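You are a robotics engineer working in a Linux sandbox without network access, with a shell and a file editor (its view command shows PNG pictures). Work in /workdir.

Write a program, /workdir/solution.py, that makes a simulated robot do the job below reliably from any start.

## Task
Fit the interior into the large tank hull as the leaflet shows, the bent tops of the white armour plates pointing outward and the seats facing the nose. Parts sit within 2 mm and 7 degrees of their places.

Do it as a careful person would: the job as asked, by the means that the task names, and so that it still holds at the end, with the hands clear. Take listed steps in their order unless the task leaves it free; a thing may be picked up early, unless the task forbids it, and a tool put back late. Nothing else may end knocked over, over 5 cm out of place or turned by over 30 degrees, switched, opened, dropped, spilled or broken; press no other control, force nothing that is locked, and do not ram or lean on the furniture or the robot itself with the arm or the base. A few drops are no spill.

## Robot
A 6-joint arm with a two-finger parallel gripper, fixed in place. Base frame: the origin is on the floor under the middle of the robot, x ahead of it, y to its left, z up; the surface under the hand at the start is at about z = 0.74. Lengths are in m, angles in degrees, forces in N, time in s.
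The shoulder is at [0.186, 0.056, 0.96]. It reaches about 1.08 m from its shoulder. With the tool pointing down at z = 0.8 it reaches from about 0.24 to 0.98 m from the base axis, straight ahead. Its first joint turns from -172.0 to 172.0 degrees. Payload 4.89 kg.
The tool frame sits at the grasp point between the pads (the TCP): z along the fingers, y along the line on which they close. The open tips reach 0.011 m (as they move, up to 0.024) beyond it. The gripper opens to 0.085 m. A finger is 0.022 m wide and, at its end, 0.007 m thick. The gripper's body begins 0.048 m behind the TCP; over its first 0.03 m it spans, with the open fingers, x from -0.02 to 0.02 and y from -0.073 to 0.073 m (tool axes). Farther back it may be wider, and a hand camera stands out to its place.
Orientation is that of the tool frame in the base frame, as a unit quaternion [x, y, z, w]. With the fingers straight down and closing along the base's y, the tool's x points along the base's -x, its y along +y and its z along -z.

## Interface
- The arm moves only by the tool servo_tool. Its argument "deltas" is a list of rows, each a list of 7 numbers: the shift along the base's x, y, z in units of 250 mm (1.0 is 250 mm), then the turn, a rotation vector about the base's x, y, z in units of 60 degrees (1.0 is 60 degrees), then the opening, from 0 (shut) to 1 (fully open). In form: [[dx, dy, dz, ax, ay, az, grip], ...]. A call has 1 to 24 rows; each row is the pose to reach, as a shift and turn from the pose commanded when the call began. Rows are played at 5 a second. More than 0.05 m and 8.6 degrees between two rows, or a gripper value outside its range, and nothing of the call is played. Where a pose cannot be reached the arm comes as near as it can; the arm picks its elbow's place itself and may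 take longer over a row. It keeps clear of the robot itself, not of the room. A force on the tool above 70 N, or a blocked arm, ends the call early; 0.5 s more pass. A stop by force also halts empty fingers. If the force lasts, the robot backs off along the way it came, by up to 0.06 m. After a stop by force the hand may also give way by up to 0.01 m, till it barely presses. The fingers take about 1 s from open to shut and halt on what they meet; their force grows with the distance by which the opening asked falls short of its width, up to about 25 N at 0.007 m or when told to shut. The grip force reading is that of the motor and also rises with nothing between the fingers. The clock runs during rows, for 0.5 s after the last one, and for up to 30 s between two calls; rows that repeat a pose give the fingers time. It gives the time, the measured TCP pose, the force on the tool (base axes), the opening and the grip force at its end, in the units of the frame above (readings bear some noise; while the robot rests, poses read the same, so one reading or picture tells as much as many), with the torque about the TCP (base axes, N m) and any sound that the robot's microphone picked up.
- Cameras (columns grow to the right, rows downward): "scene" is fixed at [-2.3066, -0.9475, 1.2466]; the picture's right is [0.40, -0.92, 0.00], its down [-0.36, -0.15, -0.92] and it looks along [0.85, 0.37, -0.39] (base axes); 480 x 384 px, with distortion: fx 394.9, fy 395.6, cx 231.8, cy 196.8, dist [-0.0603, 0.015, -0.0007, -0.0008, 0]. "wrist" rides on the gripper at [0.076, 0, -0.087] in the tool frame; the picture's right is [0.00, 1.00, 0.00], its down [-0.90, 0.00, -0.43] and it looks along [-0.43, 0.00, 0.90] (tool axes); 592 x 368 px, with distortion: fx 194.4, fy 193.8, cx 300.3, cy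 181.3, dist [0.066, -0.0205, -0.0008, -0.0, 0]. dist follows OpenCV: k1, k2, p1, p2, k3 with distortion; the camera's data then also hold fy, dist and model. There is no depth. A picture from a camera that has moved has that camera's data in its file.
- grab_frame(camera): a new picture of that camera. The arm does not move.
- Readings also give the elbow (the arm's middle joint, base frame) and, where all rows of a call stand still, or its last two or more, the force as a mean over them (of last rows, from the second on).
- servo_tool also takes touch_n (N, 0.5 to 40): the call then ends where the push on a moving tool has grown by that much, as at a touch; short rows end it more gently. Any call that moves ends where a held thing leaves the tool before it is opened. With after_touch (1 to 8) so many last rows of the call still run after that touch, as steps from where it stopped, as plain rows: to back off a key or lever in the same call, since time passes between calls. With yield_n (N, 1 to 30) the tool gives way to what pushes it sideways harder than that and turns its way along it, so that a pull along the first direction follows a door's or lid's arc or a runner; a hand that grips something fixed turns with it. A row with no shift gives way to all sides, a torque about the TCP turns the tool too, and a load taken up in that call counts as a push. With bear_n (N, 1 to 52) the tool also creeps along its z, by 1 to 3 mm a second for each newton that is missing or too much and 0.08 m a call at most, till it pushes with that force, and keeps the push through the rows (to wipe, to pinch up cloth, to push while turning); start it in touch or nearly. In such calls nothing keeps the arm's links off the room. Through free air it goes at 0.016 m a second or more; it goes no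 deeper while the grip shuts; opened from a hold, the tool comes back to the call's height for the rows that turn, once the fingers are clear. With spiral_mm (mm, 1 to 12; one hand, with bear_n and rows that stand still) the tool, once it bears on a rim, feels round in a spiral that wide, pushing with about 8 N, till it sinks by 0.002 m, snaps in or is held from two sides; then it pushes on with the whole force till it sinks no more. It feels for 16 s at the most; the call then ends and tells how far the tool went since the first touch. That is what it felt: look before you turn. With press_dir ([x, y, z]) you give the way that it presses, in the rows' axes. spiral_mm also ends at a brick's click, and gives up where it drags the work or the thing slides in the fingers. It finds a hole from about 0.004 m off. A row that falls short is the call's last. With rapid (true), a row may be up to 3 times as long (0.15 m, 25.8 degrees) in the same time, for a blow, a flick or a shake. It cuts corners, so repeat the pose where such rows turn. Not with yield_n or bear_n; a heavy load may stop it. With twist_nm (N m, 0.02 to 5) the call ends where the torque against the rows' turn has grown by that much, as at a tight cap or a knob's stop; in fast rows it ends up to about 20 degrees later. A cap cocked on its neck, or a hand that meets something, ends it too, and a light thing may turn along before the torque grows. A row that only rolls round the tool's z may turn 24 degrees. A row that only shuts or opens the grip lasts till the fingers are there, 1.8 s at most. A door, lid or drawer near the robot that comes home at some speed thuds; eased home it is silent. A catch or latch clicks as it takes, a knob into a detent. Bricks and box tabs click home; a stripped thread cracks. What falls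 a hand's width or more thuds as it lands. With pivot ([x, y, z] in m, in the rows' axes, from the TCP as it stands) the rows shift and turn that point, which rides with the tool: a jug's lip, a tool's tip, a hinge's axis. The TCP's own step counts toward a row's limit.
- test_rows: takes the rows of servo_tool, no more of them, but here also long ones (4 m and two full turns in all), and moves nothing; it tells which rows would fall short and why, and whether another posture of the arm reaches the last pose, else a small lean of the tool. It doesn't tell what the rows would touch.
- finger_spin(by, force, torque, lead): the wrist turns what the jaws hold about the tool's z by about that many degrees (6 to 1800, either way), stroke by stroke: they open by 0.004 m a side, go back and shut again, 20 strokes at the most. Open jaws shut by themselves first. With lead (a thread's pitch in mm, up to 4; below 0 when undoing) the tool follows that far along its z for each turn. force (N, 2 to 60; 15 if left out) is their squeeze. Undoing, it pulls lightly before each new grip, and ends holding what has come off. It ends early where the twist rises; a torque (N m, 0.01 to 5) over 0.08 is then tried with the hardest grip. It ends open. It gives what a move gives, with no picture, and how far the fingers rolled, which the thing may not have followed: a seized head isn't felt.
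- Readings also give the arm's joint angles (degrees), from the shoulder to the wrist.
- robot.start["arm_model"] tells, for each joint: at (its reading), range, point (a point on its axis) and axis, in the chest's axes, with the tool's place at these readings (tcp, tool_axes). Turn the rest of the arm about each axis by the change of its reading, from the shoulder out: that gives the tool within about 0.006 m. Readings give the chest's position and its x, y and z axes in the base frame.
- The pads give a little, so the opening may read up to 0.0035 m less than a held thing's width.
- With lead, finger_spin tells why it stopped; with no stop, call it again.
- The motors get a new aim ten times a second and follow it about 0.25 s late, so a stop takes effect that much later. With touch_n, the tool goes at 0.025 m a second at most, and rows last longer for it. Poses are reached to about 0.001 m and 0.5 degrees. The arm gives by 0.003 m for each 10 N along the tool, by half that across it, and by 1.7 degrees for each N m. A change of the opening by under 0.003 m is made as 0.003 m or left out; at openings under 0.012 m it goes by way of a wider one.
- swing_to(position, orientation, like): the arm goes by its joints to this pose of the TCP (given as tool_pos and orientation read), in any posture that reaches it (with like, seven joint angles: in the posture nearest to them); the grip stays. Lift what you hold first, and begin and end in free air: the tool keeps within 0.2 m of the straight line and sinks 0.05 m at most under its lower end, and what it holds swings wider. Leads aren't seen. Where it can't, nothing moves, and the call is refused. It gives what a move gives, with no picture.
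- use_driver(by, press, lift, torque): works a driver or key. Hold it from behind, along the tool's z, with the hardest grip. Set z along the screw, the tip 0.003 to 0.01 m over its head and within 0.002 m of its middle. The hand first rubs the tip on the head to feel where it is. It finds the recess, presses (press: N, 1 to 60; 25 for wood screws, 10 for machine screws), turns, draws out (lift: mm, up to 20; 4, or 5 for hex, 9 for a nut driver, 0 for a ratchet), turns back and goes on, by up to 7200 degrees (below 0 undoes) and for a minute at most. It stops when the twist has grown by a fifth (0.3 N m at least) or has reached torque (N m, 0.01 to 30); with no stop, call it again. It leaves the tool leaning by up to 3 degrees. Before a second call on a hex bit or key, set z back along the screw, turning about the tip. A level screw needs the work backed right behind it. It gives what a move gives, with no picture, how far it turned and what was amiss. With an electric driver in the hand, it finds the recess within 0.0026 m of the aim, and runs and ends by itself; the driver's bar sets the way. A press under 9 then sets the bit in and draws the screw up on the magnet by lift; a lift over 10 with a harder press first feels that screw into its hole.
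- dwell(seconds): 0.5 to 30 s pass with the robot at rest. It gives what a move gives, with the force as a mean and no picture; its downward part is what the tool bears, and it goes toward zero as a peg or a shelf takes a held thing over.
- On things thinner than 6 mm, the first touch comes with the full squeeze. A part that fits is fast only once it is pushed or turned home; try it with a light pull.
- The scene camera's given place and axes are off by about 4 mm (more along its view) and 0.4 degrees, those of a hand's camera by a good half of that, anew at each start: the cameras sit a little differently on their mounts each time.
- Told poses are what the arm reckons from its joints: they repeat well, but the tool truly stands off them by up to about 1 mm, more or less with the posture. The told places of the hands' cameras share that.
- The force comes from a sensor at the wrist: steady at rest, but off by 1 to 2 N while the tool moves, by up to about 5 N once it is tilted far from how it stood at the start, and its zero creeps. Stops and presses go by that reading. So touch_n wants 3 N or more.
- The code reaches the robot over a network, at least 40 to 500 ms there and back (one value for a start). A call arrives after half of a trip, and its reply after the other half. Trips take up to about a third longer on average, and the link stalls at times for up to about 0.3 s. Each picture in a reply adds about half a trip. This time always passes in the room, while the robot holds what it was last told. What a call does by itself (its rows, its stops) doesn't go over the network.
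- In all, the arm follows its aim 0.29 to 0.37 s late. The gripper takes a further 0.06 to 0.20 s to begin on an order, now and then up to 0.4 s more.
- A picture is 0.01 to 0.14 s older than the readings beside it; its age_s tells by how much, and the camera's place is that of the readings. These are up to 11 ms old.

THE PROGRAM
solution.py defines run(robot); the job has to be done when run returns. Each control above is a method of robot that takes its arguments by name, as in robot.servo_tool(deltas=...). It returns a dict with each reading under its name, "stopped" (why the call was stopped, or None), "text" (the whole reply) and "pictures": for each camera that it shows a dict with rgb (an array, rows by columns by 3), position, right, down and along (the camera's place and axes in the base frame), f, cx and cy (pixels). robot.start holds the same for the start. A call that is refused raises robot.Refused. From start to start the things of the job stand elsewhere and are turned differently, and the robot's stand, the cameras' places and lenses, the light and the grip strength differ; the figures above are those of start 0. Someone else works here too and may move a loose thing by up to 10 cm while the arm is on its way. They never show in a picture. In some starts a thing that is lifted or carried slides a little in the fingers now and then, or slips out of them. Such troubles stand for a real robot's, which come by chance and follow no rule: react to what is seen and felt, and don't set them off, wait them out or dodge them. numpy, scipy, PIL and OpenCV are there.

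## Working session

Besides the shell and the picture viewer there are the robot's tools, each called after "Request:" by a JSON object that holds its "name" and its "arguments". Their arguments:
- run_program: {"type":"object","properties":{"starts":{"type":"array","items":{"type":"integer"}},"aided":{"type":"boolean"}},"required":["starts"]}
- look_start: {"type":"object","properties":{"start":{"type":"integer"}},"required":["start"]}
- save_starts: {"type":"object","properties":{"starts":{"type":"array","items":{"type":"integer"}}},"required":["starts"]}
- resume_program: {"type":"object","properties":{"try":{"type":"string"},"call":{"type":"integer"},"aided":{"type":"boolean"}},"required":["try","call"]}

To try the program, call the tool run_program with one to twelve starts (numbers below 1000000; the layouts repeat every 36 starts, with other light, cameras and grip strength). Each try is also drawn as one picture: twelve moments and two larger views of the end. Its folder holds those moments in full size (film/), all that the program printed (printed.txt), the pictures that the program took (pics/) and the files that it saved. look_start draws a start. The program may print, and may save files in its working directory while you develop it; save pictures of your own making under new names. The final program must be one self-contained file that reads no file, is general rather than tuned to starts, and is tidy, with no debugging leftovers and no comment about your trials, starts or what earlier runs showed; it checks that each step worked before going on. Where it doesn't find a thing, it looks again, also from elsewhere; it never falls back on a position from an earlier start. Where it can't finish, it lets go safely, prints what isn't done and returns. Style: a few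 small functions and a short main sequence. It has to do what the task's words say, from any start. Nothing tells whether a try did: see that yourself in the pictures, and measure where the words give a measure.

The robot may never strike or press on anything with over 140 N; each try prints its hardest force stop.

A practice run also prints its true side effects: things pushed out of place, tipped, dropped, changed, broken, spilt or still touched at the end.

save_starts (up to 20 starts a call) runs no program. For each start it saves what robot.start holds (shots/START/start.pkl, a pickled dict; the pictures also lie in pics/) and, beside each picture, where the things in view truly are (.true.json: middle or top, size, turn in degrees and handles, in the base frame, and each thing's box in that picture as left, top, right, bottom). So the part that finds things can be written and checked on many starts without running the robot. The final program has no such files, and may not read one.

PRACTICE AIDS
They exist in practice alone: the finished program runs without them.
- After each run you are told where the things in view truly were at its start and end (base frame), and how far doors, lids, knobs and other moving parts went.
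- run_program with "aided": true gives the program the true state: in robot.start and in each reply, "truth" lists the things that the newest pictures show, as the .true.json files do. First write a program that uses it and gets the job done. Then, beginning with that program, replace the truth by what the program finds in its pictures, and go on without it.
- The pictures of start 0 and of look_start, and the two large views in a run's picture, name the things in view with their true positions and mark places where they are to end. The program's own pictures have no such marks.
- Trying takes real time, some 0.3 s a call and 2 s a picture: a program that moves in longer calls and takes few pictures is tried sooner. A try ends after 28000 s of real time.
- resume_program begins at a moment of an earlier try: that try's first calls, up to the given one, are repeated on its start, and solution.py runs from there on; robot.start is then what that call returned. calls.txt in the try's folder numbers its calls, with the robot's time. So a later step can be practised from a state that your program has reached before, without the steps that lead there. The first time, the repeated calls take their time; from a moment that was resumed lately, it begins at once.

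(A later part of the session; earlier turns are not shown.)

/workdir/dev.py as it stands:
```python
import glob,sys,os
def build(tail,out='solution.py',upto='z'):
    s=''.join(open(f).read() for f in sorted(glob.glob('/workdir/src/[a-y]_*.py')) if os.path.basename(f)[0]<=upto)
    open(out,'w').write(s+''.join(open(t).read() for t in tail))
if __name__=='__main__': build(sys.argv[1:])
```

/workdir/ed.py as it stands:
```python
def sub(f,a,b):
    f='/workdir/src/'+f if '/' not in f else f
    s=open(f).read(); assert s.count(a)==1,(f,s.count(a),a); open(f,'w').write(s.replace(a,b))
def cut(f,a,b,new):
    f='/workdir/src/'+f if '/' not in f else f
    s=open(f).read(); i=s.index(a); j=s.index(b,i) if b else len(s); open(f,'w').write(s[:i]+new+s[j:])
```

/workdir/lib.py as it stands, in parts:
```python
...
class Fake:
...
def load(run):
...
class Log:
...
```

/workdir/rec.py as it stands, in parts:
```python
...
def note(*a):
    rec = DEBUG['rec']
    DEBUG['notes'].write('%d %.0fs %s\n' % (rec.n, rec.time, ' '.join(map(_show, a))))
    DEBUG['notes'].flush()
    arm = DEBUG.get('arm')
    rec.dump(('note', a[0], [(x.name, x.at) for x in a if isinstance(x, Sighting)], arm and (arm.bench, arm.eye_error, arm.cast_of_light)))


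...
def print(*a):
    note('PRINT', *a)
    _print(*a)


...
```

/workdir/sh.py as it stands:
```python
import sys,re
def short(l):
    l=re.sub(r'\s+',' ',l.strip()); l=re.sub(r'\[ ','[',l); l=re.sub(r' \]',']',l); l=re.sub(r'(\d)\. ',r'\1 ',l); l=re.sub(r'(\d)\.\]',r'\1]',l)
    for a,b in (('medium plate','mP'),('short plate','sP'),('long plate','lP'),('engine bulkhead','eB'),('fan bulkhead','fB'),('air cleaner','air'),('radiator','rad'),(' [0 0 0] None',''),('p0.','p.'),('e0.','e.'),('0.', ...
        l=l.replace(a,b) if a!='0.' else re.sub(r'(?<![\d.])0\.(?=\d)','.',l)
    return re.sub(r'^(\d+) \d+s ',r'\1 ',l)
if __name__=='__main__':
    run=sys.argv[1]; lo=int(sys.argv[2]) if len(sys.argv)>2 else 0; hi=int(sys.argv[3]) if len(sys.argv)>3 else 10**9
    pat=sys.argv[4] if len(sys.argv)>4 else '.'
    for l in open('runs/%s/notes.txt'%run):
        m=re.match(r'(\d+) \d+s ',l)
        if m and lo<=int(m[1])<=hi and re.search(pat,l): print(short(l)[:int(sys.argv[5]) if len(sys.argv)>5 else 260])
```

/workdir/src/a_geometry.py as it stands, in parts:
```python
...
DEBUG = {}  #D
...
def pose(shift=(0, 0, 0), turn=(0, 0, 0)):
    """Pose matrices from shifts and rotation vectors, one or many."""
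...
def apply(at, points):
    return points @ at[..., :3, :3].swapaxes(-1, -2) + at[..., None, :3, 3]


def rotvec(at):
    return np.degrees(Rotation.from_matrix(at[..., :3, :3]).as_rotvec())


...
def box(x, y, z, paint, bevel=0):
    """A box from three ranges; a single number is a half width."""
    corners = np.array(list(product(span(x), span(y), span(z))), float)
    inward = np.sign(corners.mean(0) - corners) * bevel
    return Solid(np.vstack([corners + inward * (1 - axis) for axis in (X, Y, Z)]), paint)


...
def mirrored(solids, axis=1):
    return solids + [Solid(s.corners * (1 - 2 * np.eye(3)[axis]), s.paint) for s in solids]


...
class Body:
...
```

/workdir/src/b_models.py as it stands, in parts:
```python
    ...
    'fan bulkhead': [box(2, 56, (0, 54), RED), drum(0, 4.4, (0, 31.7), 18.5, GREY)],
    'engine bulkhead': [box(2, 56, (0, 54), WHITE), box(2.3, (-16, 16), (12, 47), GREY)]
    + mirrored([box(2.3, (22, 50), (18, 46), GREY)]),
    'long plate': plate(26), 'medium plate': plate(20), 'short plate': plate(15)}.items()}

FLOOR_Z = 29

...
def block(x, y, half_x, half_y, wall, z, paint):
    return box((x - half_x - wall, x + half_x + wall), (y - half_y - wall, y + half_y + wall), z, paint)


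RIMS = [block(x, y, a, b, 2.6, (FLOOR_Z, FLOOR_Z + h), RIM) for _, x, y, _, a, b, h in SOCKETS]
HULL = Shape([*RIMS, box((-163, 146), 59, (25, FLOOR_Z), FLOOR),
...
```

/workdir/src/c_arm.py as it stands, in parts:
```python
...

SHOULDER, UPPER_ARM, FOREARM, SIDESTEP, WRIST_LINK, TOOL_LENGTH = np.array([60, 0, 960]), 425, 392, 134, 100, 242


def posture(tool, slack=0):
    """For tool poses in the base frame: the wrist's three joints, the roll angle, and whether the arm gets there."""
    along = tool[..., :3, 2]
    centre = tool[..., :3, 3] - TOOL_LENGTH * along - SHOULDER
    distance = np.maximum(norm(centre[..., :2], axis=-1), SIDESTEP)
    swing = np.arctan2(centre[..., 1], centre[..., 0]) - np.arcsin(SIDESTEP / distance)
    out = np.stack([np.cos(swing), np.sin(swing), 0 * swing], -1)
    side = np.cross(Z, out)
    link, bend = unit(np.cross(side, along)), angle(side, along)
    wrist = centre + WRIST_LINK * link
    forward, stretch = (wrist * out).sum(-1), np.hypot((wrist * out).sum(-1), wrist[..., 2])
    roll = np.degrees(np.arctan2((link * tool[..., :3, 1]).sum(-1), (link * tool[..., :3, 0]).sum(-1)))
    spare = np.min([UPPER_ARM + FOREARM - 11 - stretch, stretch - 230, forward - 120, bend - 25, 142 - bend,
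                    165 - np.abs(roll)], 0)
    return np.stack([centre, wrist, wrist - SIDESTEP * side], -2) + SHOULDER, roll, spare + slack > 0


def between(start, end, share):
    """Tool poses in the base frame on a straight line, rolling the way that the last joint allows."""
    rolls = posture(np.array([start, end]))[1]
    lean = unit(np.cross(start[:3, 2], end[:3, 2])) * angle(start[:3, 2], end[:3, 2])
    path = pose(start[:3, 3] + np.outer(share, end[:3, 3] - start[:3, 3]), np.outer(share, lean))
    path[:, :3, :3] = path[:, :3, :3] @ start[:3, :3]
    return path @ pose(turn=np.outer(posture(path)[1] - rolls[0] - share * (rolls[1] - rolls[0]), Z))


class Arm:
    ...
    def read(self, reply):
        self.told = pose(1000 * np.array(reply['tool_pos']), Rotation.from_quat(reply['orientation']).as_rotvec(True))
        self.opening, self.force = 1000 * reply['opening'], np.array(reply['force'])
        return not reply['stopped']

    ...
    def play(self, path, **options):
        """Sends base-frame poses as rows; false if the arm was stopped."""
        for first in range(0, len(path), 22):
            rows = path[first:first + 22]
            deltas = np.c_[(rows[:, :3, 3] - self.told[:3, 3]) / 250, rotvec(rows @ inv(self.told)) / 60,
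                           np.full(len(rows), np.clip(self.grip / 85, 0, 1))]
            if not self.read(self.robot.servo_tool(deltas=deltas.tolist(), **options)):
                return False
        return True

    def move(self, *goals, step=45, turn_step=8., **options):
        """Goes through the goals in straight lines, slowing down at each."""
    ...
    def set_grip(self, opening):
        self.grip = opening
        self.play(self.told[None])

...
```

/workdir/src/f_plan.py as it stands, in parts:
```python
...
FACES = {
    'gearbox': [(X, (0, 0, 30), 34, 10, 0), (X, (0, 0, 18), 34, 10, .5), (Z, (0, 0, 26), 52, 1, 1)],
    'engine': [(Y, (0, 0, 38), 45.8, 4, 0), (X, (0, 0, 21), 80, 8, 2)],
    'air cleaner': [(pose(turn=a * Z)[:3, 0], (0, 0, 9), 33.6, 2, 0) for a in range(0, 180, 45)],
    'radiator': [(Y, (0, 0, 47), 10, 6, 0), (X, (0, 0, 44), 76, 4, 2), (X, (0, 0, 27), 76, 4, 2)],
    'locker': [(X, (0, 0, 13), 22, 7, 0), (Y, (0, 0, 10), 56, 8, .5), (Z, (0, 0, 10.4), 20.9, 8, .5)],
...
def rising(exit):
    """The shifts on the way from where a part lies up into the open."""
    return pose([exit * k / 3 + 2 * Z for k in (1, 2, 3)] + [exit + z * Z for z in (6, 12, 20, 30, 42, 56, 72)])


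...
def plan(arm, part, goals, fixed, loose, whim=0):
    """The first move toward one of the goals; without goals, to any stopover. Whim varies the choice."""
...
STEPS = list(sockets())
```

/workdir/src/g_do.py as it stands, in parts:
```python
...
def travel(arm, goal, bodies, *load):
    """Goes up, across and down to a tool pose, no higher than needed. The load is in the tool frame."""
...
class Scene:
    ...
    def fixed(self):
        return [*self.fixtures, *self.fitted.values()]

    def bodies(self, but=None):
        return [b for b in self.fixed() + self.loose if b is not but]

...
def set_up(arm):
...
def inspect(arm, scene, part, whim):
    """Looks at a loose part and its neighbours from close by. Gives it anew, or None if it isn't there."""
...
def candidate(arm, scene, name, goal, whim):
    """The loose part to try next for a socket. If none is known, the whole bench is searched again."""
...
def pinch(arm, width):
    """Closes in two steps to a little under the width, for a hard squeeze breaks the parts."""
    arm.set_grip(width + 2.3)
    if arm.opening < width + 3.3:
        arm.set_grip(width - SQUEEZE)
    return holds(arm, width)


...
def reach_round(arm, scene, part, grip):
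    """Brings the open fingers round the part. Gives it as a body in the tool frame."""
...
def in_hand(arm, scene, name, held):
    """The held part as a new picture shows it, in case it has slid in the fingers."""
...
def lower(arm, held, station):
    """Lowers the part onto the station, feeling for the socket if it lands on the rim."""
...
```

```bash
cd /workdir && python3 - <<'E'
from ed import *
f='c_arm.py'
cut(f,"    wrist = centre + WRIST_LINK * link","def between",'''    wrist = centre + WRIST_LINK * link
    forward, height = (wrist * out).sum(-1), wrist[..., 2]
    stretch = np.hypot(forward, height)
    cosine = (UPPER_ARM ** 2 + stretch ** 2 - FOREARM ** 2) / (2 * UPPER_ARM * stretch)
    rise = (np.arctan2(height, forward) + np.arccos(np.clip(cosine, -1, 1)))[..., None]
    elbow = SHOULDER + UPPER_ARM * (np.cos(rise) * out + np.sin(rise) * Z)
    roll = np.degrees(np.arctan2((link * tool[..., :3, 1]).sum(-1), (link * tool[..., :3, 0]).sum(-1)))
    clear_of_stand, clear_of_mast = np.maximum(forward - 305, height + 58), norm(elbow - MAST_HEAD, axis=-1) - 354
    spare = np.min([UPPER_ARM + FOREARM - 11 - stretch, stretch - 235, forward - 120, bend - 27, 142 - bend,
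                    165 - np.abs(roll), clear_of_stand, clear_of_mast], 0)
    return np.stack([centre, wrist, wrist - SIDESTEP * side], -2) + SHOULDER, roll, spare + slack > 0


''')
sub(f,"425, 392, 134, 100, 242\n","425, 392, 134, 100, 242\nMAST_HEAD = np.array([-250, -190, 1570])\n")
sub(f,'''            if not self.read(self.robot.servo_tool(deltas=deltas.tolist(), **options)):
                return False
''','''            went = self.read(self.robot.servo_tool(deltas=deltas.tolist(), **options))
            if not went or norm((self.told - rows[-1])[:3, 3]) > 8 or norm(rotvec(self.told @ inv(rows[-1]))) > 3:
                return False
''')
sub(f,"false if the arm was stopped.","false if the arm was stopped or fell short.")
f='b_models.py'
sub(f,"FLOOR_Z = 29","FLOOR_Z = 28")
sub(f,'''    'engine bulkhead': [box(2, 56, (0, 54), WHITE), box(2.3, (-16, 16), (12, 47), GREY)]
    + mirrored([box(2.3, (22, 50), (18, 46), GREY)]),''','''    'engine bulkhead': [box(2, 56, (0, 54), WHITE), box(2.1, 15, (14, 46), GREY), box(2.2, 7, (39, 41), DARK)]
    + mirrored([box(2.1, (22, 48), (20, 44), GREY), box(2.2, (30, 40), (37, 39), DARK)]),''')
sub(f,"RIMS = [block(x, y, a, b, 2.6, (FLOOR_Z, FLOOR_Z + h), RIM)","RIMS = [block(x, y, a, b, 2.6, (FLOOR_Z, FLOOR_Z + h + 1), RIM)")
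E
cat > m_ins.py <<'E'


def _run(robot):
    arm = Arm(robot)
    DEBUG['arm'] = arm
    scene = set_up(arm)
    name, goals = STEPS[11]
    part = inspect(arm, scene, candidate(arm, scene, name, goals[0], 0), 0)
    step = plan(arm, part, goals, scene.fixed(), [o for o in scene.loose if o is not part], 0)
    note('plan', part, DEBUG['chain'])
    held = reach_round(arm, scene, part, step.grip)
    pinch(arm, step.grip.width)
    scene.loose.remove(part)
    arm.move(*rising(step.exit)[[2, 5]] @ arm.at, touch_n=12)
    travel(arm, pose(70 * Z) @ step.station.at @ inv(held.at), scene.bodies(), held)
    in_hand(arm, scene, name, held)

    def over(h, shift=0 * X, yaw=0):
        return pose(h * Z + shift) @ step.station.at @ pose(turn=yaw * Z) @ inv(held.at)

    def pos():
        return (arm.at @ held.at - step.station.at)[:3, 3]

    arm.move(over(62), over(13), touch_n=5)
    in_hand(arm, scene, name, held)
    for axis in (Y, X):
        out = []
        for s in np.arange(-2.4, 2.5, .4):
            arm.move(over(11, s * axis), step=4)
            arm.move(over(11, s * axis), step=4)
            arm.move(over(3, s * axis), touch_n=3, step=2)
            out.append(pos())
        note('scan', np.array(out).T.round(1).tolist())
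    errors = [(0, 0, 0), (0, .9, 0), (0, -.9, 0), (0, 1.5, 0), (0, -1.5, 0), (1.3, 0, 0), (-1.3, 0, 0), (0, 0, 1.5), (.8, .8, -1), (0, 2.3, 0)]
    down = (arm.bench[:3, :3] @ -Z).tolist()
    for method in ('t8', 't13', 'yield1', 'yield2', 'bear', 'spiral'):
        out = []
        for x, y, yaw in errors:
            shift = np.array([x, y, 0])
            arm.move(over(11, shift, yaw), step=4)
            arm.move(over(-2, shift, yaw), touch_n=4)
            first, t0 = pos()[2], robot.time
            try:
                if method[0] == 't':
                    arm.move(over(-2, shift, yaw), touch_n=int(method[1:]))
                elif method[0] == 'y':
                    arm.move(over(-1.5, shift, yaw), touch_n=10, yield_n=int(method[-1]), step=1.2)
                elif method == 'bear':
                    arm.play(np.array([arm.told] * 10), bear_n=8, press_dir=down, yield_n=1)
                else:
                    arm.play(np.array([arm.told] * 3), bear_n=6, press_dir=down, spiral_mm=3)
            except Exception as e:
                note(repr(e))
                break
            out.append('%.1f>%.1f(%.0fs F%.0f)' % (first, pos()[2], robot.time - t0, norm(arm.force)))
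            arm.move(pose((11 - pos()[2]) * Z) @ arm.at, step=4)
        note(method, *out)
        arm.move(over(13), step=4)
        in_hand(arm, scene, name, held)
E
python3 dev.py rec.py m_ins.py
```

```text
(no output)
```

Request:
{"name": "run_program", "arguments": {"starts": [4,7], "aided": true}}

```text
start 4: the program ran to its end; ended at 749 s after 384 calls; force stops 0; side effects: tub long is still touched; picture: runs/016_start4/film.png
truly, at the start (base frame, m): model gearbox middle [0.73, -0.327, 0.774], turned 141.0 degrees; model engine middle [0.696, -0.223, 0.778], turned 171.0 degrees; fan bulkhead middle [0.707, -0.431, 0.775], turned -135.0 degrees; engine bulkhead middle [0.36, -0.778, 0.775], turned -135.0 degrees; model radiator middle [0.768, -0.365, 0.776], turned -135.0 degrees; floor locker middle [0.186, -0.898, 0.75], turned -49.0 degrees; crew seat middle [0.294, -0.87, 0.77], turned -17.0 degrees; long inner armour plate middle [0.538, -0.34, 0.776], turned 45.0 degrees; medium inner armour plate middle [0.221, -0.671, 0.754], turned -89.0 degrees; short inner armour plate middle [0.471, -0.334, 0.752], turned -122.0 degrees; model radiator middle [0.806, -0.403, 0.776], turned -135.0 degrees; floor locker middle [0.256, -0.974, 0.75], turned -63.0 degrees; crew seat middle [0.346, -0.9, 0.77], turned -80.0 degrees; long inner armour plate middle [0.384, -0.512, 0.776], turned -135.0 degrees; medium inner armour plate middle [0.344, -0.465, 0.752], turned 138.0 degrees; short inner armour plate middle [0.314, -0.603, 0.761], turned 59.0 degrees
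truly, at the end (base frame, m): model gearbox middle [0.73, -0.327, 0.774], turned 141.0 degrees; model engine middle [0.697, -0.223, 0.778], turned 171.0 degrees; round air cleaner middle [0.185, -0.738, 0.754], turned 31.0 degrees; fan bulkhead middle [0.707, -0.432, 0.775], turned -135.0 degrees; engine bulkhead middle [0.361, -0.778, 0.775], turned -135.0 degrees; model radiator middle [0.768, -0.365, 0.776], turned -135.0 degrees; floor locker middle [0.186, -0.898, 0.75], turned -49.0 degrees; crew seat middle [0.294, -0.87, 0.77], turned -17.0 degrees; long inner armour plate middle [0.537, -0.339, 0.775], turned 45.0 degrees; medium inner armour plate middle [0.221, -0.671, 0.754], turned -89.0 degrees; short inner armour plate middle [0.47, -0.333, 0.752], turned -123.0 degrees; floor locker middle [0.256, -0.974, 0.75], turned -63.0 degrees; crew seat middle [0.346, -0.9, 0.77], turned -80.0 degrees; long inner armour plate middle [0.527, -0.641, 0.82], turned -135.0 degrees; medium inner armour plate middle [0.343, -0.464, 0.751], turned 136.0 degrees; short inner armour plate middle [0.315, -0.603, 0.761], turned 59.0 degrees

start 7: the program ran to its end; ended at 729 s after 384 calls; force stops 0; side effects: tub long is still touched; picture: runs/016_start7/film.png
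truly, at the start (base frame, m): model gearbox middle [0.561, -0.278, 0.774], turned -135.0 degrees; model engine middle [0.645, -0.255, 0.778], turned 78.0 degrees; fan bulkhead middle [0.636, -0.431, 0.775], turned -135.0 degrees; engine bulkhead middle [0.29, -0.778, 0.775], turned -135.0 degrees; model radiator middle [0.697, -0.365, 0.776], turned -135.0 degrees; floor locker middle [0.301, -0.853, 0.758], turned -162.0 degrees; long inner armour plate middle [0.467, -0.34, 0.776], turned 45.0 degrees; medium inner armour plate middle [0.153, -0.628, 0.754], turned 161.0 degrees; short inner armour plate middle [0.578, -0.223, 0.754], turned 3.0 degrees; model radiator middle [0.735, -0.403, 0.776], turned -135.0 degrees; floor locker middle [0.189, -0.784, 0.758], turned -74.0 degrees; crew seat middle [0.24, -0.827, 0.77], turned 145.0 degrees; long inner armour plate middle [0.313, -0.512, 0.776], turned -135.0 degrees; medium inner armour plate middle [0.443, -0.314, 0.755], turned -137.0 degrees; short inner armour plate middle [0.392, -0.449, 0.755], turned 157.0 degrees
truly, at the end (base frame, m): model gearbox middle [0.561, -0.278, 0.774], turned -135.0 degrees; model engine middle [0.645, -0.255, 0.778], turned 78.0 degrees; round air cleaner middle [0.096, -0.764, 0.754], turned -170.0 degrees; fan bulkhead middle [0.636, -0.432, 0.775], turned -135.0 degrees; engine bulkhead middle [0.29, -0.778, 0.775], turned -135.0 degrees; floor locker middle [0.301, -0.853, 0.758], turned -162.0 degrees; medium inner armour plate middle [0.153, -0.628, 0.754], turned 161.0 degrees; floor locker middle [0.189, -0.784, 0.758], turned -74.0 degrees; crew seat middle [0.24, -0.827, 0.77], turned 145.0 degrees; long inner armour plate middle [0.456, -0.64, 0.82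], turned -135.0 degrees; medium inner armour plate middle [0.441, -0.312, 0.754], turned -135.0 degrees; large tank hull middle [0.447, -0.587, 0.783], turned -135.0 degrees; hull project board middle [0.414, -0.555, 0.75], turned -135.0 degrees; hull leaflet middle [0.649, -0.782, 0.873], turned -128.0 degrees
```

```bash
cd /workdir && for s in 4 7; do python3 sh.py 016_start$s 40 9999 'plan|in hand|scan|s F|Err|Ref' 420; done
```

```text
43 plan <lP [39.9 -146.9 27.5] t5 p.83 e.92> [39,-153 d0 w52 L7 h90 c1.6] [30,46 d8 w52 L11 h90 c1.6] n2
52 in hand <lP [29.7 50.8 126.3] t0 p1.02 e.56> <lP [29.7 51.2 125] t2 p1.03 e.75> [.1 0 1.4] 2.30 51.90
54 in hand <lP [30.8 50.7 69] t0 p1.09 e.64> <lP [30.7 53 67.5] t8 p.95 e.88> [2 -0 2] 7.75 51.90
93 scan [[-1.0, .4, .1, .4, -.1, -.1, -.0, .1, -.6, -.5, .5, -.4, .1], [-2.9, -2.8, -1.0, -1.8, -.3, -.4, -.4, -.2, .8, .9, 2.1, 2.8, 2.3], [8.1, 8.3, 9.6, 9.2, 9.7, 9.7, 9.8, 9.9, 9.7, 9.8, 9.9, 9.2, 9.8]]
132 scan [[-2.0, -2.0, -1.9, -1.1, -1.1, -.1, -.1, -.0, .7, 1.3, 1.4, 1.8, 2.3], [-.2, .4, .4, .1, -.1, .2, .5, .1, .3, .7, .7, -.0, .4], [9.6, 9.7, 9.6, 9.6, 9.9, 9.6, 9.7, 10.0, 9.7, 9.9, 9.7, 9.8, 10.0]]
172 t8 9.8>9.9(1s F2) 9.8>9.6(1s F1) 9.5>7.6(1s F1) 9.6>9.5(1s F1) 7.6>.3(1s F6) 8.6>8.5(1s F1) 8.2>7.7(1s F2) 7.4>7.3(1s F1) 7.1>7.0(1s F2) 7.9>7.1(1s F0)
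174 in hand <lP [30.9 50.5 68.5] t0 p.83 e.76> <lP [30.8 50.5 66.2] t2 p.73 e.84> [-.6 -0 2.3] 2.84 51.90
214 t13 6.7>-.2(1s F2) 6.6>-.5(1s F3) 6.0>.9(1s F5) 7.2>-.6(1s F5) 8.3>7.9(1s F2) 7.9>6.4(1s F2) 6.5>5.8(2s F2) 6.1>5.7(1s F2) 5.5>-1.9(1s F2) 4.1>-1.2(1s F2)
216 in hand <lP [30.8 50.3 69.3] t0 p1.09 e.61> <lP [30.8 46.2 70.3] t10 p1.20 e.84> [-3.9 -0 -1.8] -10.23 51.90
256 yield1 -1.5>-1.6(1s F1) -1.8>-2.3(1s F1) -1.8>-1.5(1s F1) -1.8>-1.2(1s F0) -2.1>-2.2(1s F1) -1.1>-1.4(1s F1) -1.8>-1.8(1s F2) -1.5>-1.7(1s F1) -1.8>-1.8(1s F1) -1.2>-2.5(1s F3)
258 in hand <lP [30.1 50.4 69.4] t0 p.94 e.68> <lP [30.1 46.4 70.3] t10 p1.05 e.83> [-3.9 0 -1.8] -10.25 51.90
298 yield2 -2.3>-1.5(1s F1) -1.8>-1.7(1s F1) -2.4>-1.3(1s F1) -1.0>-2.1(1s F1) -2.1>-2.1(1s F1) -2.3>-1.1(1s F1) -1.2>-2.3(1s F0) -2.8>-1.3(1s F1) -1.5>-1.9(1s F1) -1.5>-1.6(1s F3)
300 in hand <lP [30 50.5 69.1] t0 p.95 e.57> <lP [30 46.3 70.1] t10 p1.03 e.81> [-3.9 0 -1.9] -10.23 51.90
340 bear -1.8>-4.0(3s F7) -2.0>-4.1(3s F8) -1.6>-4.2(3s F11) -1.8>-4.0(3s F8) -1.8>-4.0(3s F9) -1.4>-4.1(3s F7) -2.0>-4.0(3s F8) -2.0>-4.0(3s F9) -1.4>-4.3(3s F8) -2.0>-4.0(3s F6)
342 in hand <lP [30.1 49.7 69.5] t0 p.91 e.78> <lP [30.2 45.3 70.6] t11 p1.04 e.83> [-4.1 0 -1.9] -10.78 51.90
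382 spiral -1.6>-4.1(18s F7) -2.1>-4.5(18s F7) -1.8>-4.6(18s F8) -1.4>-4.5(18s F7) -1.8>-4.6(18s F9) -2.8>-4.8(18s F7) -1.8>-4.6(18s F8) -1.3>-4.6(18s F6) -1.8>-4.8(18s F8) -1.0>-4.8(18s F8)
384 in hand <lP [29.9 50.1 68.7] t0 p.98 e.61> <lP [29.9 46.2 69.6] t10 p1.09 e.92> [-3.7 -0 -1.7] -9.97 51.90
43 plan <lP [39.7 -146.5 27.3] t4 p.84 e.93> [39,-153 d0 w52 L7 h90 c1.6] [30,46 d8 w52 L11 h90 c1.6] n2
52 in hand <lP [29.6 50.5 125.7] t1 p.94 e.76> <lP [29.7 49.7 124.1] t1 p.98 e.91> [-1.1 .1 1.4] -.82 52.10
54 in hand <lP [29.6 50.4 68.7] t0 p.86 e.73> <lP [29.6 49.7 66.9] t0 p.89 e.86> [-.9 0 1.8] -.01 52.10
93 scan [[-.2, -.4, .1, .1, -.1, .2, -.1, -.3, -.2, .7, .7, .4, .4], [-2.6, -2.0, -.8, -.4, -.7, -.3, .2, .0, .5, 1.2, 1.1, 1.3, 1.6], [9.2, 9.2, 8.3, 7.3, 7.3, 2.7, 6.9, 2.9, 7.3, 8.1, 7.8, 7.8, 8.4]]
132 scan [[-2.3, -1.1, -1.1, -.3, -.4, .1, -.0, .2, .3, 1.1, 1.9, 1.2, 2.2], [.3, .4, -.1, .2, .1, .2, .5, -.0, .4, -.1, -.1, .1, .1], [8.8, 7.8, 7.9, 7.3, 7.1, 2.6, 2.0, 6.9, 2.8, 7.0, 7.7, 7.2, 8.2]]
172 t8 .0>.0(1s F4) 7.2>.1(1s F5) 7.4>-.1(1s F5) 7.7>-.2(1s F5) 8.3>7.9(1s F1) 8.0>7.3(1s F0) 6.8>-1.6(1s F0) -1.5>-2.7(1s F1) -1.6>-1.5(1s F1) -1.0>-2.4(1s F4)
174 in hand <lP [30 50.1 69.3] t1 p.89 e.59> <lP [30 53.1 69.3] t7 p.57 e.71> [3 0 .7] 7.10 52.10
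214 t13 -1.8>-2.1(1s F1) -2.6>-1.3(1s F1) -1.6>-2.6(1s F1) -2.4>-2.5(1s F1) -2.5>-1.3(1s F1) -2.1>-2.2(1s F1) -2.0>-2.7(1s F1) -2.0>-2.1(1s F0) -2.3>-2.0(1s F1) -2.2>-2.3(1s F3)
216 in hand <lP [30.1 50.1 69.6] t0 p.91 e.55> <lP [30 45.5 68.7] t10 p1.13 e.71> [-4.7 0 -0] -9.77 52.10
256 yield1 -2.4>-1.0(1s F1) -1.8>-2.1(1s F1) -1.5>-1.4(1s F1) -2.1>-1.9(1s F1) -2.6>-1.6(1s F1) -2.0>-2.0(1s F1) -1.4>-1.1(1s F1) -1.4>-1.4(1s F1) -2.6>-1.1(1s F0) -2.3>-.8(1s F1)
258 in hand <lP [29.3 51 68.4] t0 p.95 e.35> <lP [29.3 46.2 67.6] t10 p1.07 e.72> [-4.7 0 0] -9.79 52.10
298 yield2 -2.5>-1.6(1s F1) -2.0>-1.0(1s F1) -1.7>-2.0(1s F1) -1.6>-1.5(1s F1) -1.8>-1.7(1s F1) -1.9>-1.6(1s F1) -1.8>-1.6(1s F1) -1.6>-1.5(1s F1) -1.9>-2.0(1s F1) -1.6>-2.0(1s F3)
300 in hand <lP [30 51.3 69] t0 p.94 e.41> <lP [30 46.6 68.1] t10 p1.08 e.72> [-4.7 0 .1] -9.78 52.10
340 bear -2.1>-2.8(3s F9) -1.4>-3.1(3s F8) -2.3>-3.5(3s F8) -1.6>-3.6(3s F8) -1.9>-4.1(3s F8) -1.6>-4.2(3s F8) -2.6>-4.6(3s F8) -2.0>-4.9(3s F9) -2.6>-4.8(3s F8) -2.0>-4.6(3s F9)
342 in hand <lP [29.9 50.9 68.5] t0 p.92 e.32> <lP [29.8 44.8 69] t10 p1.01 e.58> [-5.7 0 -1.6] -9.73 52.10
382 spiral -1.9>-4.7(18s F5) -1.9>-4.7(18s F6) .7>-5.0(6s F1) -2.8>-4.6(18s F9) .6>-5.0(6s F1) -2.0>-4.8(18s F7) -1.7>-4.7(18s F7) .5>-5.2(4s F1) -1.7>-5.2(18s F6) -1.8>-4.7(18s F8)
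384 in hand <lP [29.6 50.2 69.4] t0 p.96 e.45> <lP [29.6 45.1 69.2] t13 p1.05 e.86> [-5.1 0 -.9] -12.94 52.10
```

```bash
cd /workdir && cat > t.py <<'E'
from lib import *
L=Log('016_start7'); A=Arm(Fake(L.calls[0][2])); c=A.told.copy(); rows=[]
for n,(name,kw,r,t) in enumerate(L.calls[1:],1):
    if name!='servo_tool': continue
    m0=A.told.copy(); A.read(r); d=np.array(kw['deltas'][-1])
    def app(p): 
        q=pose(turn=d[3:6]*60)@p; q[:3,3]=p[:3,3]+250*d[:3]; return q
    c=app(c); viam=app(m0)
    if r['stopped']: c=A.told.copy()
    elif 50<n<75 or 216<n<226: print(n,len(kw['deltas']),'d',(250*d[:3]).round(1),'e_cmd',(A.told-c)[:3,3],rotvec(A.told@inv(c)),'e_meas',(A.told-viam)[:3,3],rotvec(A.told@inv(viam)))
    if r['stopped'] and 50<n<60: print(n,r['stopped'])
E
python3 t.py
```

```text
51 11 d [ 144.2 -129.9   78.1] e_cmd [0.18 0.12 0.53] [-0.08  0.04  0.13] e_meas [ 0.21 -0.11 -0.15] [ 0.15 -0.12 -0.09]
53 5 d [ -0.3  -0.  -56.8] e_cmd [0.31 0.36 0.09] [ 0.32  0.07 -0.04] e_meas [ 0.13  0.24 -0.44] [ 0.4   0.03 -0.17]
55 2 d [-1.9  1.5 -1.8] e_cmd [ 0.08 -0.53  0.11] [0.13 0.33 0.25] e_meas [-0.23 -0.89  0.02] [-0.18  0.26  0.29]
56 2 d [0.4 1.  0.1] e_cmd [-0.52 -0.04  0.07] [ 0.05 -0.06  0.16] e_meas [-0.59  0.49 -0.05] [-0.09 -0.39 -0.09]
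57 stopped in row 4: the force on the tool changed by as much as was asked; the commanded pose now lies on the row's line, as far along as the tool got
58 2 d [ 0.7 -0.7  1.7] e_cmd [ 0.22 -0.13  0.25] [-0.04  0.32 -0.14] e_meas [ 0.22 -0.13  0.25] [-0.04  0.32 -0.14]
59 2 d [-0.2  0.1 -0.3] e_cmd [ 0.55 -0.25  0.11] [0.23 0.3  0.28] e_meas [ 0.32 -0.13 -0.15] [ 0.27 -0.02  0.42]
61 2 d [-0.  -0.4  1.8] e_cmd [-0.06  0.16 -0.25] [-0.18  0.26 -0.14] e_meas [-0.06  0.16 -0.25] [-0.18  0.26 -0.14]
62 2 d [ 0.1 -0.2  0.2] e_cmd [-0.52  0.11 -0.49] [-0.4  -0.06  0.11] e_meas [-0.46 -0.04 -0.25] [-0.22 -0.33  0.26]
64 2 d [0.  0.3 2.6] e_cmd [-0.84  0.84 -0.85] [ 0.19  0.22 -0.37] e_meas [-0.84  0.84 -0.85] [ 0.19  0.22 -0.37]
65 2 d [ 0.8 -0.8  0.8] e_cmd [-0.88  0.98 -0.69] [ 0.47  0.43 -0.33] e_meas [-0.04  0.14  0.15] [0.27 0.21 0.04]
67 3 d [0.  0.2 3.6] e_cmd [ 0.18 -0.08 -0.05] [-0.16 -0.24 -0.  ] e_meas [ 0.18 -0.08 -0.05] [-0.16 -0.24 -0.  ]
68 2 d [-0.2  0.1  0. ] e_cmd [-0.35  0.24  0.01] [ 0.11 -0.03  0.15] e_meas [-0.52  0.32  0.05] [0.26 0.21 0.15]
70 3 d [-0.1 -0.1  3.7] e_cmd [-0.21  0.4  -0.05] [-0.16 -0.24 -0.  ] e_meas [-0.21  0.4  -0.05] [-0.16 -0.24 -0.  ]
71 2 d [ 0.2 -0.4  0. ] e_cmd [-0.41  0.81 -0.09] [-0.32 -0.48 -0.  ] e_meas [-0.21  0.4  -0.05] [-0.16 -0.24 -0.  ]
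72 6 d [ 0.2 -0.4 -8. ] e_cmd [ 0.08  0.81 -0.44] [-0.54  0.05  0.09] e_meas [ 0.49  0.   -0.35] [-0.22  0.54  0.09]
73 4 d [-0.2 -0.3  8.3] e_cmd [-0.21  0.4  -0.18] [-0.41  0.2   0.12] e_meas [-0.29 -0.41  0.25] [0.13 0.15 0.04]
74 2 d [ 0.3  0.4 -0.3] e_cmd [-0.5   0.09 -0.13] [-0.65 -0.02 -0.25] e_meas [-0.29 -0.31  0.05] [-0.24 -0.22 -0.37]
217 2 d [ 0.3 -0.3 -2.6] e_cmd [-0.08 -0.95 -2.21] [0.03 0.02 0.39] e_meas [ 0.61 -0.3  -0.48] [0.19 0.27 0.4 ]
218 2 d [ -0.4   0.5 -12.5] e_cmd [ 0.13 -0.27 -2.55] [-0.18 -0.08  0.27] e_meas [ 0.21  0.69 -0.35] [-0.21 -0.1  -0.12]
219 3 d [-0.2 -0.7  0.8] e_cmd [-0.25 -0.18 -2.  ] [-0.39 -0.17  0.15] e_meas [-0.39  0.09  0.55] [-0.21 -0.1  -0.12]
220 5 d [ 0.  0. 12.] e_cmd [ 0.45 -0.68 -2.15] [ 0.22 -0.18  0.19] e_meas [ 0.7  -0.5  -0.15] [ 0.61 -0.01  0.04]
221 2 d [ 0.3 -0.2  0.1] e_cmd [ 0.12 -0.35 -2.3 ] [ 0.01 -0.28  0.07] e_meas [-0.33  0.32 -0.15] [-0.21 -0.1  -0.12]
222 2 d [  0.3  -0.3 -12.9] e_cmd [-0.21 -0.13 -2.04] [-0.2  -0.37 -0.05] e_meas [-0.33  0.22  0.25] [-0.21 -0.1  -0.12]
223 2 d [ 0.3 -0.2  0.2] e_cmd [ 0.17 -0.31 -2.69] [-0.1  -0.2   0.35] e_meas [ 0.37 -0.18 -0.65] [0.1  0.17 0.4 ]
224 5 d [-0.   0.  13.1] e_cmd [ 0.27 -0.41 -2.43] [-0.1  -0.2   0.35] e_meas [ 0.1  -0.1   0.26] [-0.  0.  0.]
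225 2 d [-1.7  1.5 -0.3] e_cmd [-0.38  0.05 -2.47] [-0.07 -0.03  0.22] e_meas [-0.65  0.45 -0.05] [ 0.03  0.18 -0.12]
```

```bash
cd /workdir && python3 - <<'E'
from ed import *
f='/workdir/m_ins.py'
sub(f,"    name, goals = STEPS[11]\n","""    name, goals = STEPS[11 if robot.start['tool_pos'][0] > .3 else 3]
    FACES['long plate'][:] = FACES['long plate'][:1]
""")
cut(f,"    in_hand(arm, scene, name, held)\n    for axis",None,'''    errors = [(0, 0, 0), (0, .9, 0), (0, -.9, 0), (0, 1.5, 0), (0, -1.5, 0), (1.3, 0, 0), (-1.3, 0, 0), (0, 0, 1.5), (.8, .8, -1)]
    down, width = (arm.bench[:3, :3] @ -Z).tolist(), step.grip.width

    def truth():
        T = [t for t in robot.grab_frame(camera='wrist')['truth'] if name.split()[0] in t['name']]
        c, t = min(((apply(inv(arm.bench), np.array([t['centre']]) * 1000)[0] - Body(part.shape, step.station.at).middle, t['tilt']) for t in T), key=lambda p: norm(p[0]))
        return c, t

    for method in ('drop', 'wiggle', 'yield1', 'bear', 'spiral'):
        out = []
        for x, y, yaw in errors:
            shift = np.array([x, y, 0])
            arm.move(over(12, shift, yaw), step=4)
            arm.move(over(-2, shift, yaw), touch_n=4)
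            first, t0, extra = pos()[2], robot.time, ''
            if first > 2:
                if method == 'drop':
                    arm.set_grip(width + 4)
                    c, t = truth()
                    extra = 'z%.1f t%d' % (c[2], t)
                    if c[2] < 2:
                        arm.move(over(0), step=3)
                    pinch(arm, width)
                elif method == 'wiggle':
                    arm.play(arm.bench @ np.array([over(first - 1.5, shift + (.4 + k / 9) * np.array([np.cos(k * 1.05), np.sin(k * 1.05), 0]), yaw) for k in range(12)] + [over(first - 1.5, shift, yaw)]))
                    arm.move(over(-2, shift, yaw), touch_n=5)
                elif method[0] == 'y':
                    arm.move(over(-1.5, shift, yaw), touch_n=10, yield_n=1, step=.8)
                elif method == 'bear':
                    arm.play(np.array([arm.told] * 10), bear_n=7, press_dir=down, yield_n=1)
                else:
                    arm.play(np.array([arm.told] * 3), bear_n=5, press_dir=down, spiral_mm=3)
            out.append('%.1f>%.1f(%.0fs F%.0f %s)' % (first, pos()[2], robot.time - t0, norm(arm.force), extra))
            if pos()[2] > 2:
                arm.move(pose((12 - pos()[2]) * Z) @ arm.at, step=4)
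                lower(arm, held, step.station)
            arm.set_grip(width + 5.5)
            c, t = truth()
            out[-1] += '[y%.1f z%.1f t%d]' % (c[1], c[2], t)
            if norm(c) > 5:
                note(method, *out)
                return
            arm.move(over(0), step=3)
            pinch(arm, width)
            arm.move(over(12), step=4)
        note(method, *out)
''')
E
python3 dev.py rec.py m_ins.py; python3 - <<'E'
import pickle
for s in (4,7,9,11,13,2): print(s,pickle.load(open('/workdir/shots/%d/start.pkl'%s,'rb'))['tool_pos'])
E
```

```text
4 [0.5486, -0.2139, 1.0787]
7 [0.3694, -0.2273, 1.091]
9 [0.4895, -0.2113, 1.1114]
11 [0.128, -0.5435, 1.1007]
13 [0.2163, -0.5974, 1.0912]
2 [0.4381, -0.2522, 1.1148]
```

```bash
cd /workdir && ls && wc -l src/*.py && cat m_ins.py && cat rec.py && cat dev.py
```

```text
an.py
ba.py
cal0.npy
cal6.pkl
dev.py
ed.py
fs.py
lab.py
lay.py
leaf.py
lib.py
m_grip.py
m_ins.py
m_j5.py
m_survey.py
m_touch.py
o1.txt
o2.txt
paints.pkl
pics
probe2.pkl
rec.py
runs
sh.py
shots
solution.py
src
start0
t.py
t2.py
t3.py
tf.py
tp.py
util.py
v
  232 src/a_geometry.py
  100 src/b_models.py
  138 src/c_arm.py
  163 src/d_edges.py
  231 src/e_find.py
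  203 src/f_plan.py
  313 src/g_do.py
 1380 total


def _run(robot):
    arm = Arm(robot)
    DEBUG['arm'] = arm
    scene = set_up(arm)
    name, goals = STEPS[11 if robot.start['tool_pos'][0] > .3 else 3]
    FACES['long plate'][:] = FACES['long plate'][:1]
    part = inspect(arm, scene, candidate(arm, scene, name, goals[0], 0), 0)
    step = plan(arm, part, goals, scene.fixed(), [o for o in scene.loose if o is not part], 0)
    note('plan', part, DEBUG['chain'])
    held = reach_round(arm, scene, part, step.grip)
    pinch(arm, step.grip.width)
    scene.loose.remove(part)
    arm.move(*rising(step.exit)[[2, 5]] @ arm.at, touch_n=12)
    travel(arm, pose(70 * Z) @ step.station.at @ inv(held.at), scene.bodies(), held)
    in_hand(arm, scene, name, held)

    def over(h, shift=0 * X, yaw=0):
        return pose(h * Z + shift) @ step.station.at @ pose(turn=yaw * Z) @ inv(held.at)

    def pos():
        return (arm.at @ held.at - step.station.at)[:3, 3]

    arm.move(over(62), over(13), touch_n=5)
    errors = [(0, 0, 0), (0, .9, 0), (0, -.9, 0), (0, 1.5, 0), (0, -1.5, 0), (1.3, 0, 0), (-1.3, 0, 0), (0, 0, 1.5), (.8, .8, -1)]
    down, width = (arm.bench[:3, :3] @ -Z).tolist(), step.grip.width

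    def truth():
        T = [t for t in robot.grab_frame(camera='wrist')['truth'] if name.split()[0] in t['name']]
        c, t = min(((apply(inv(arm.bench), np.array([t['centre']]) * 1000)[0] - Body(part.shape, step.station.at).middle, t['tilt']) for t in T), key=lambda p: norm(p[0]))
        return c, t

    for method in ('drop', 'wiggle', 'yield1', 'bear', 'spiral'):
        out = []
        for x, y, yaw in errors:
            shift = np.array([x, y, 0])
            arm.move(over(12, shift, yaw), step=4)
            arm.move(over(-2, shift, yaw), touch_n=4)
            first, t0, extra = pos()[2], robot.time, ''
            if first > 2:
                if method == 'drop':
                    arm.set_grip(width + 4)
                    c, t = truth()
                    extra = 'z%.1f t%d' % (c[2], t)
                    if c[2] < 2:
                        arm.move(over(0), step=3)
                    pinch(arm, width)
                elif method == 'wiggle':
                    arm.play(arm.bench @ np.array([over(first - 1.5, shift + (.4 + k / 9) * np.array([np.cos(k * 1.05), np.sin(k * 1.05), 0]), yaw) for k in range(12)] + [over(first - 1.5, shift, yaw)]))
                    arm.move(over(-2, shift, yaw), touch_n=5)
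                elif method[0] == 'y':
                    arm.move(over(-1.5, shift, yaw), touch_n=10, yield_n=1, step=.8)
                elif method == 'bear':
                    arm.play(np.array([arm.told] * 10), bear_n=7, press_dir=down, yield_n=1)
                else:
                    arm.play(np.array([arm.told] * 3), bear_n=5, press_dir=down, spiral_mm=3)
            out.append('%.1f>%.1f(%.0fs F%.0f %s)' % (first, pos()[2], robot.time - t0, norm(arm.force), extra))
            if pos()[2] > 2:
                arm.move(pose((12 - pos()[2]) * Z) @ arm.at, step=4)
                lower(arm, held, step.station)
            arm.set_grip(width + 5.5)
            c, t = truth()
            out[-1] += '[y%.1f z%.1f t%d]' % (c[1], c[2], t)
            if norm(c) > 5:
                note(method, *out)
                return
            arm.move(over(0), step=3)
            pinch(arm, width)
            arm.move(over(12), step=4)
        note(method, *out)


import pickle, time, traceback
np.set_printoptions(precision=1, suppress=True, linewidth=250)
cv2.setNumThreads(1)


class Recorder:
    def __init__(self, robot):
        self.robot, self.start, self.Refused, self.n, self.time = robot, robot.start, robot.Refused, 0, 0
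        self.file = open('log.pk', 'wb')
        self.dump(('start', {}, robot.start, 0))

    def dump(self, item):
        pickle.dump(item, self.file)
        self.file.flush()

    def __getattr__(self, name):
        def call(**kw):
            t = time.time()
            reply = getattr(self.robot, name)(**kw)
            self.n += 1
            self.time = reply.get('time_s', self.time)
            self.dump((name, kw, reply, time.time() - t))
            if reply.get('stopped') and 'touch_n' not in kw or 'heard' in reply['text']:
                note('STOPPED', reply.get('stopped'), [l for l in reply['text'].split('\n') if 'heard' in l])
            if 'crash' in reply['text']:
                raise RuntimeError('crash')
            return reply
        return call


def _show(a):
    if isinstance(a, Sighting):
        return '<%s %s t%.0f p%.2f e%.2f>' % (a.name, a.middle, angle(a.at[:3, 2], Z), a.paints, a.edges)
    if isinstance(a, tuple) and len(a) == 2 and isinstance(a[0], list):
        ts = [(st, g, c, st.at @ g.at) for st, g, c in a[0]]
        return ' '.join('[%d,%d d%d w%.0f L%.0f h%.0f c%.1f]' % (*st.at[:2, 3], st.depth, g.width, angle(t[:3, 2], -Z), np.degrees(np.arctan2(t[1, 0], t[0, 0])), c) for st, g, c, t in ts) + ' n%d' % a[1]
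    return '%.2f' % a if isinstance(a, float) else str(a)


def note(*a):
    rec = DEBUG['rec']
    DEBUG['notes'].write('%d %.0fs %s\n' % (rec.n, rec.time, ' '.join(map(_show, a))))
    DEBUG['notes'].flush()
    arm = DEBUG.get('arm')
    rec.dump(('note', a[0], [(x.name, x.at) for x in a if isinstance(x, Sighting)], arm and (arm.bench, arm.eye_error, arm.cast_of_light)))


_run, _print = run, print


def print(*a):
    note('PRINT', *a)
    _print(*a)


def run(robot):
    DEBUG['rec'], DEBUG['notes'] = Recorder(robot), open('notes.txt', 'w')
    try:
        _run(DEBUG['rec'])
    except Exception:
        print(traceback.format_exc()[-600:])
    note('cpu', time.process_time())
import glob,sys,os
def build(tail,out='solution.py',upto='z'):
    s=''.join(open(f).read() for f in sorted(glob.glob('/workdir/src/[a-y]_*.py')) if os.path.basename(f)[0]<=upto)
    open(out,'w').write(s+''.join(open(t).read() for t in tail))
if __name__=='__main__': build(sys.argv[1:])
```

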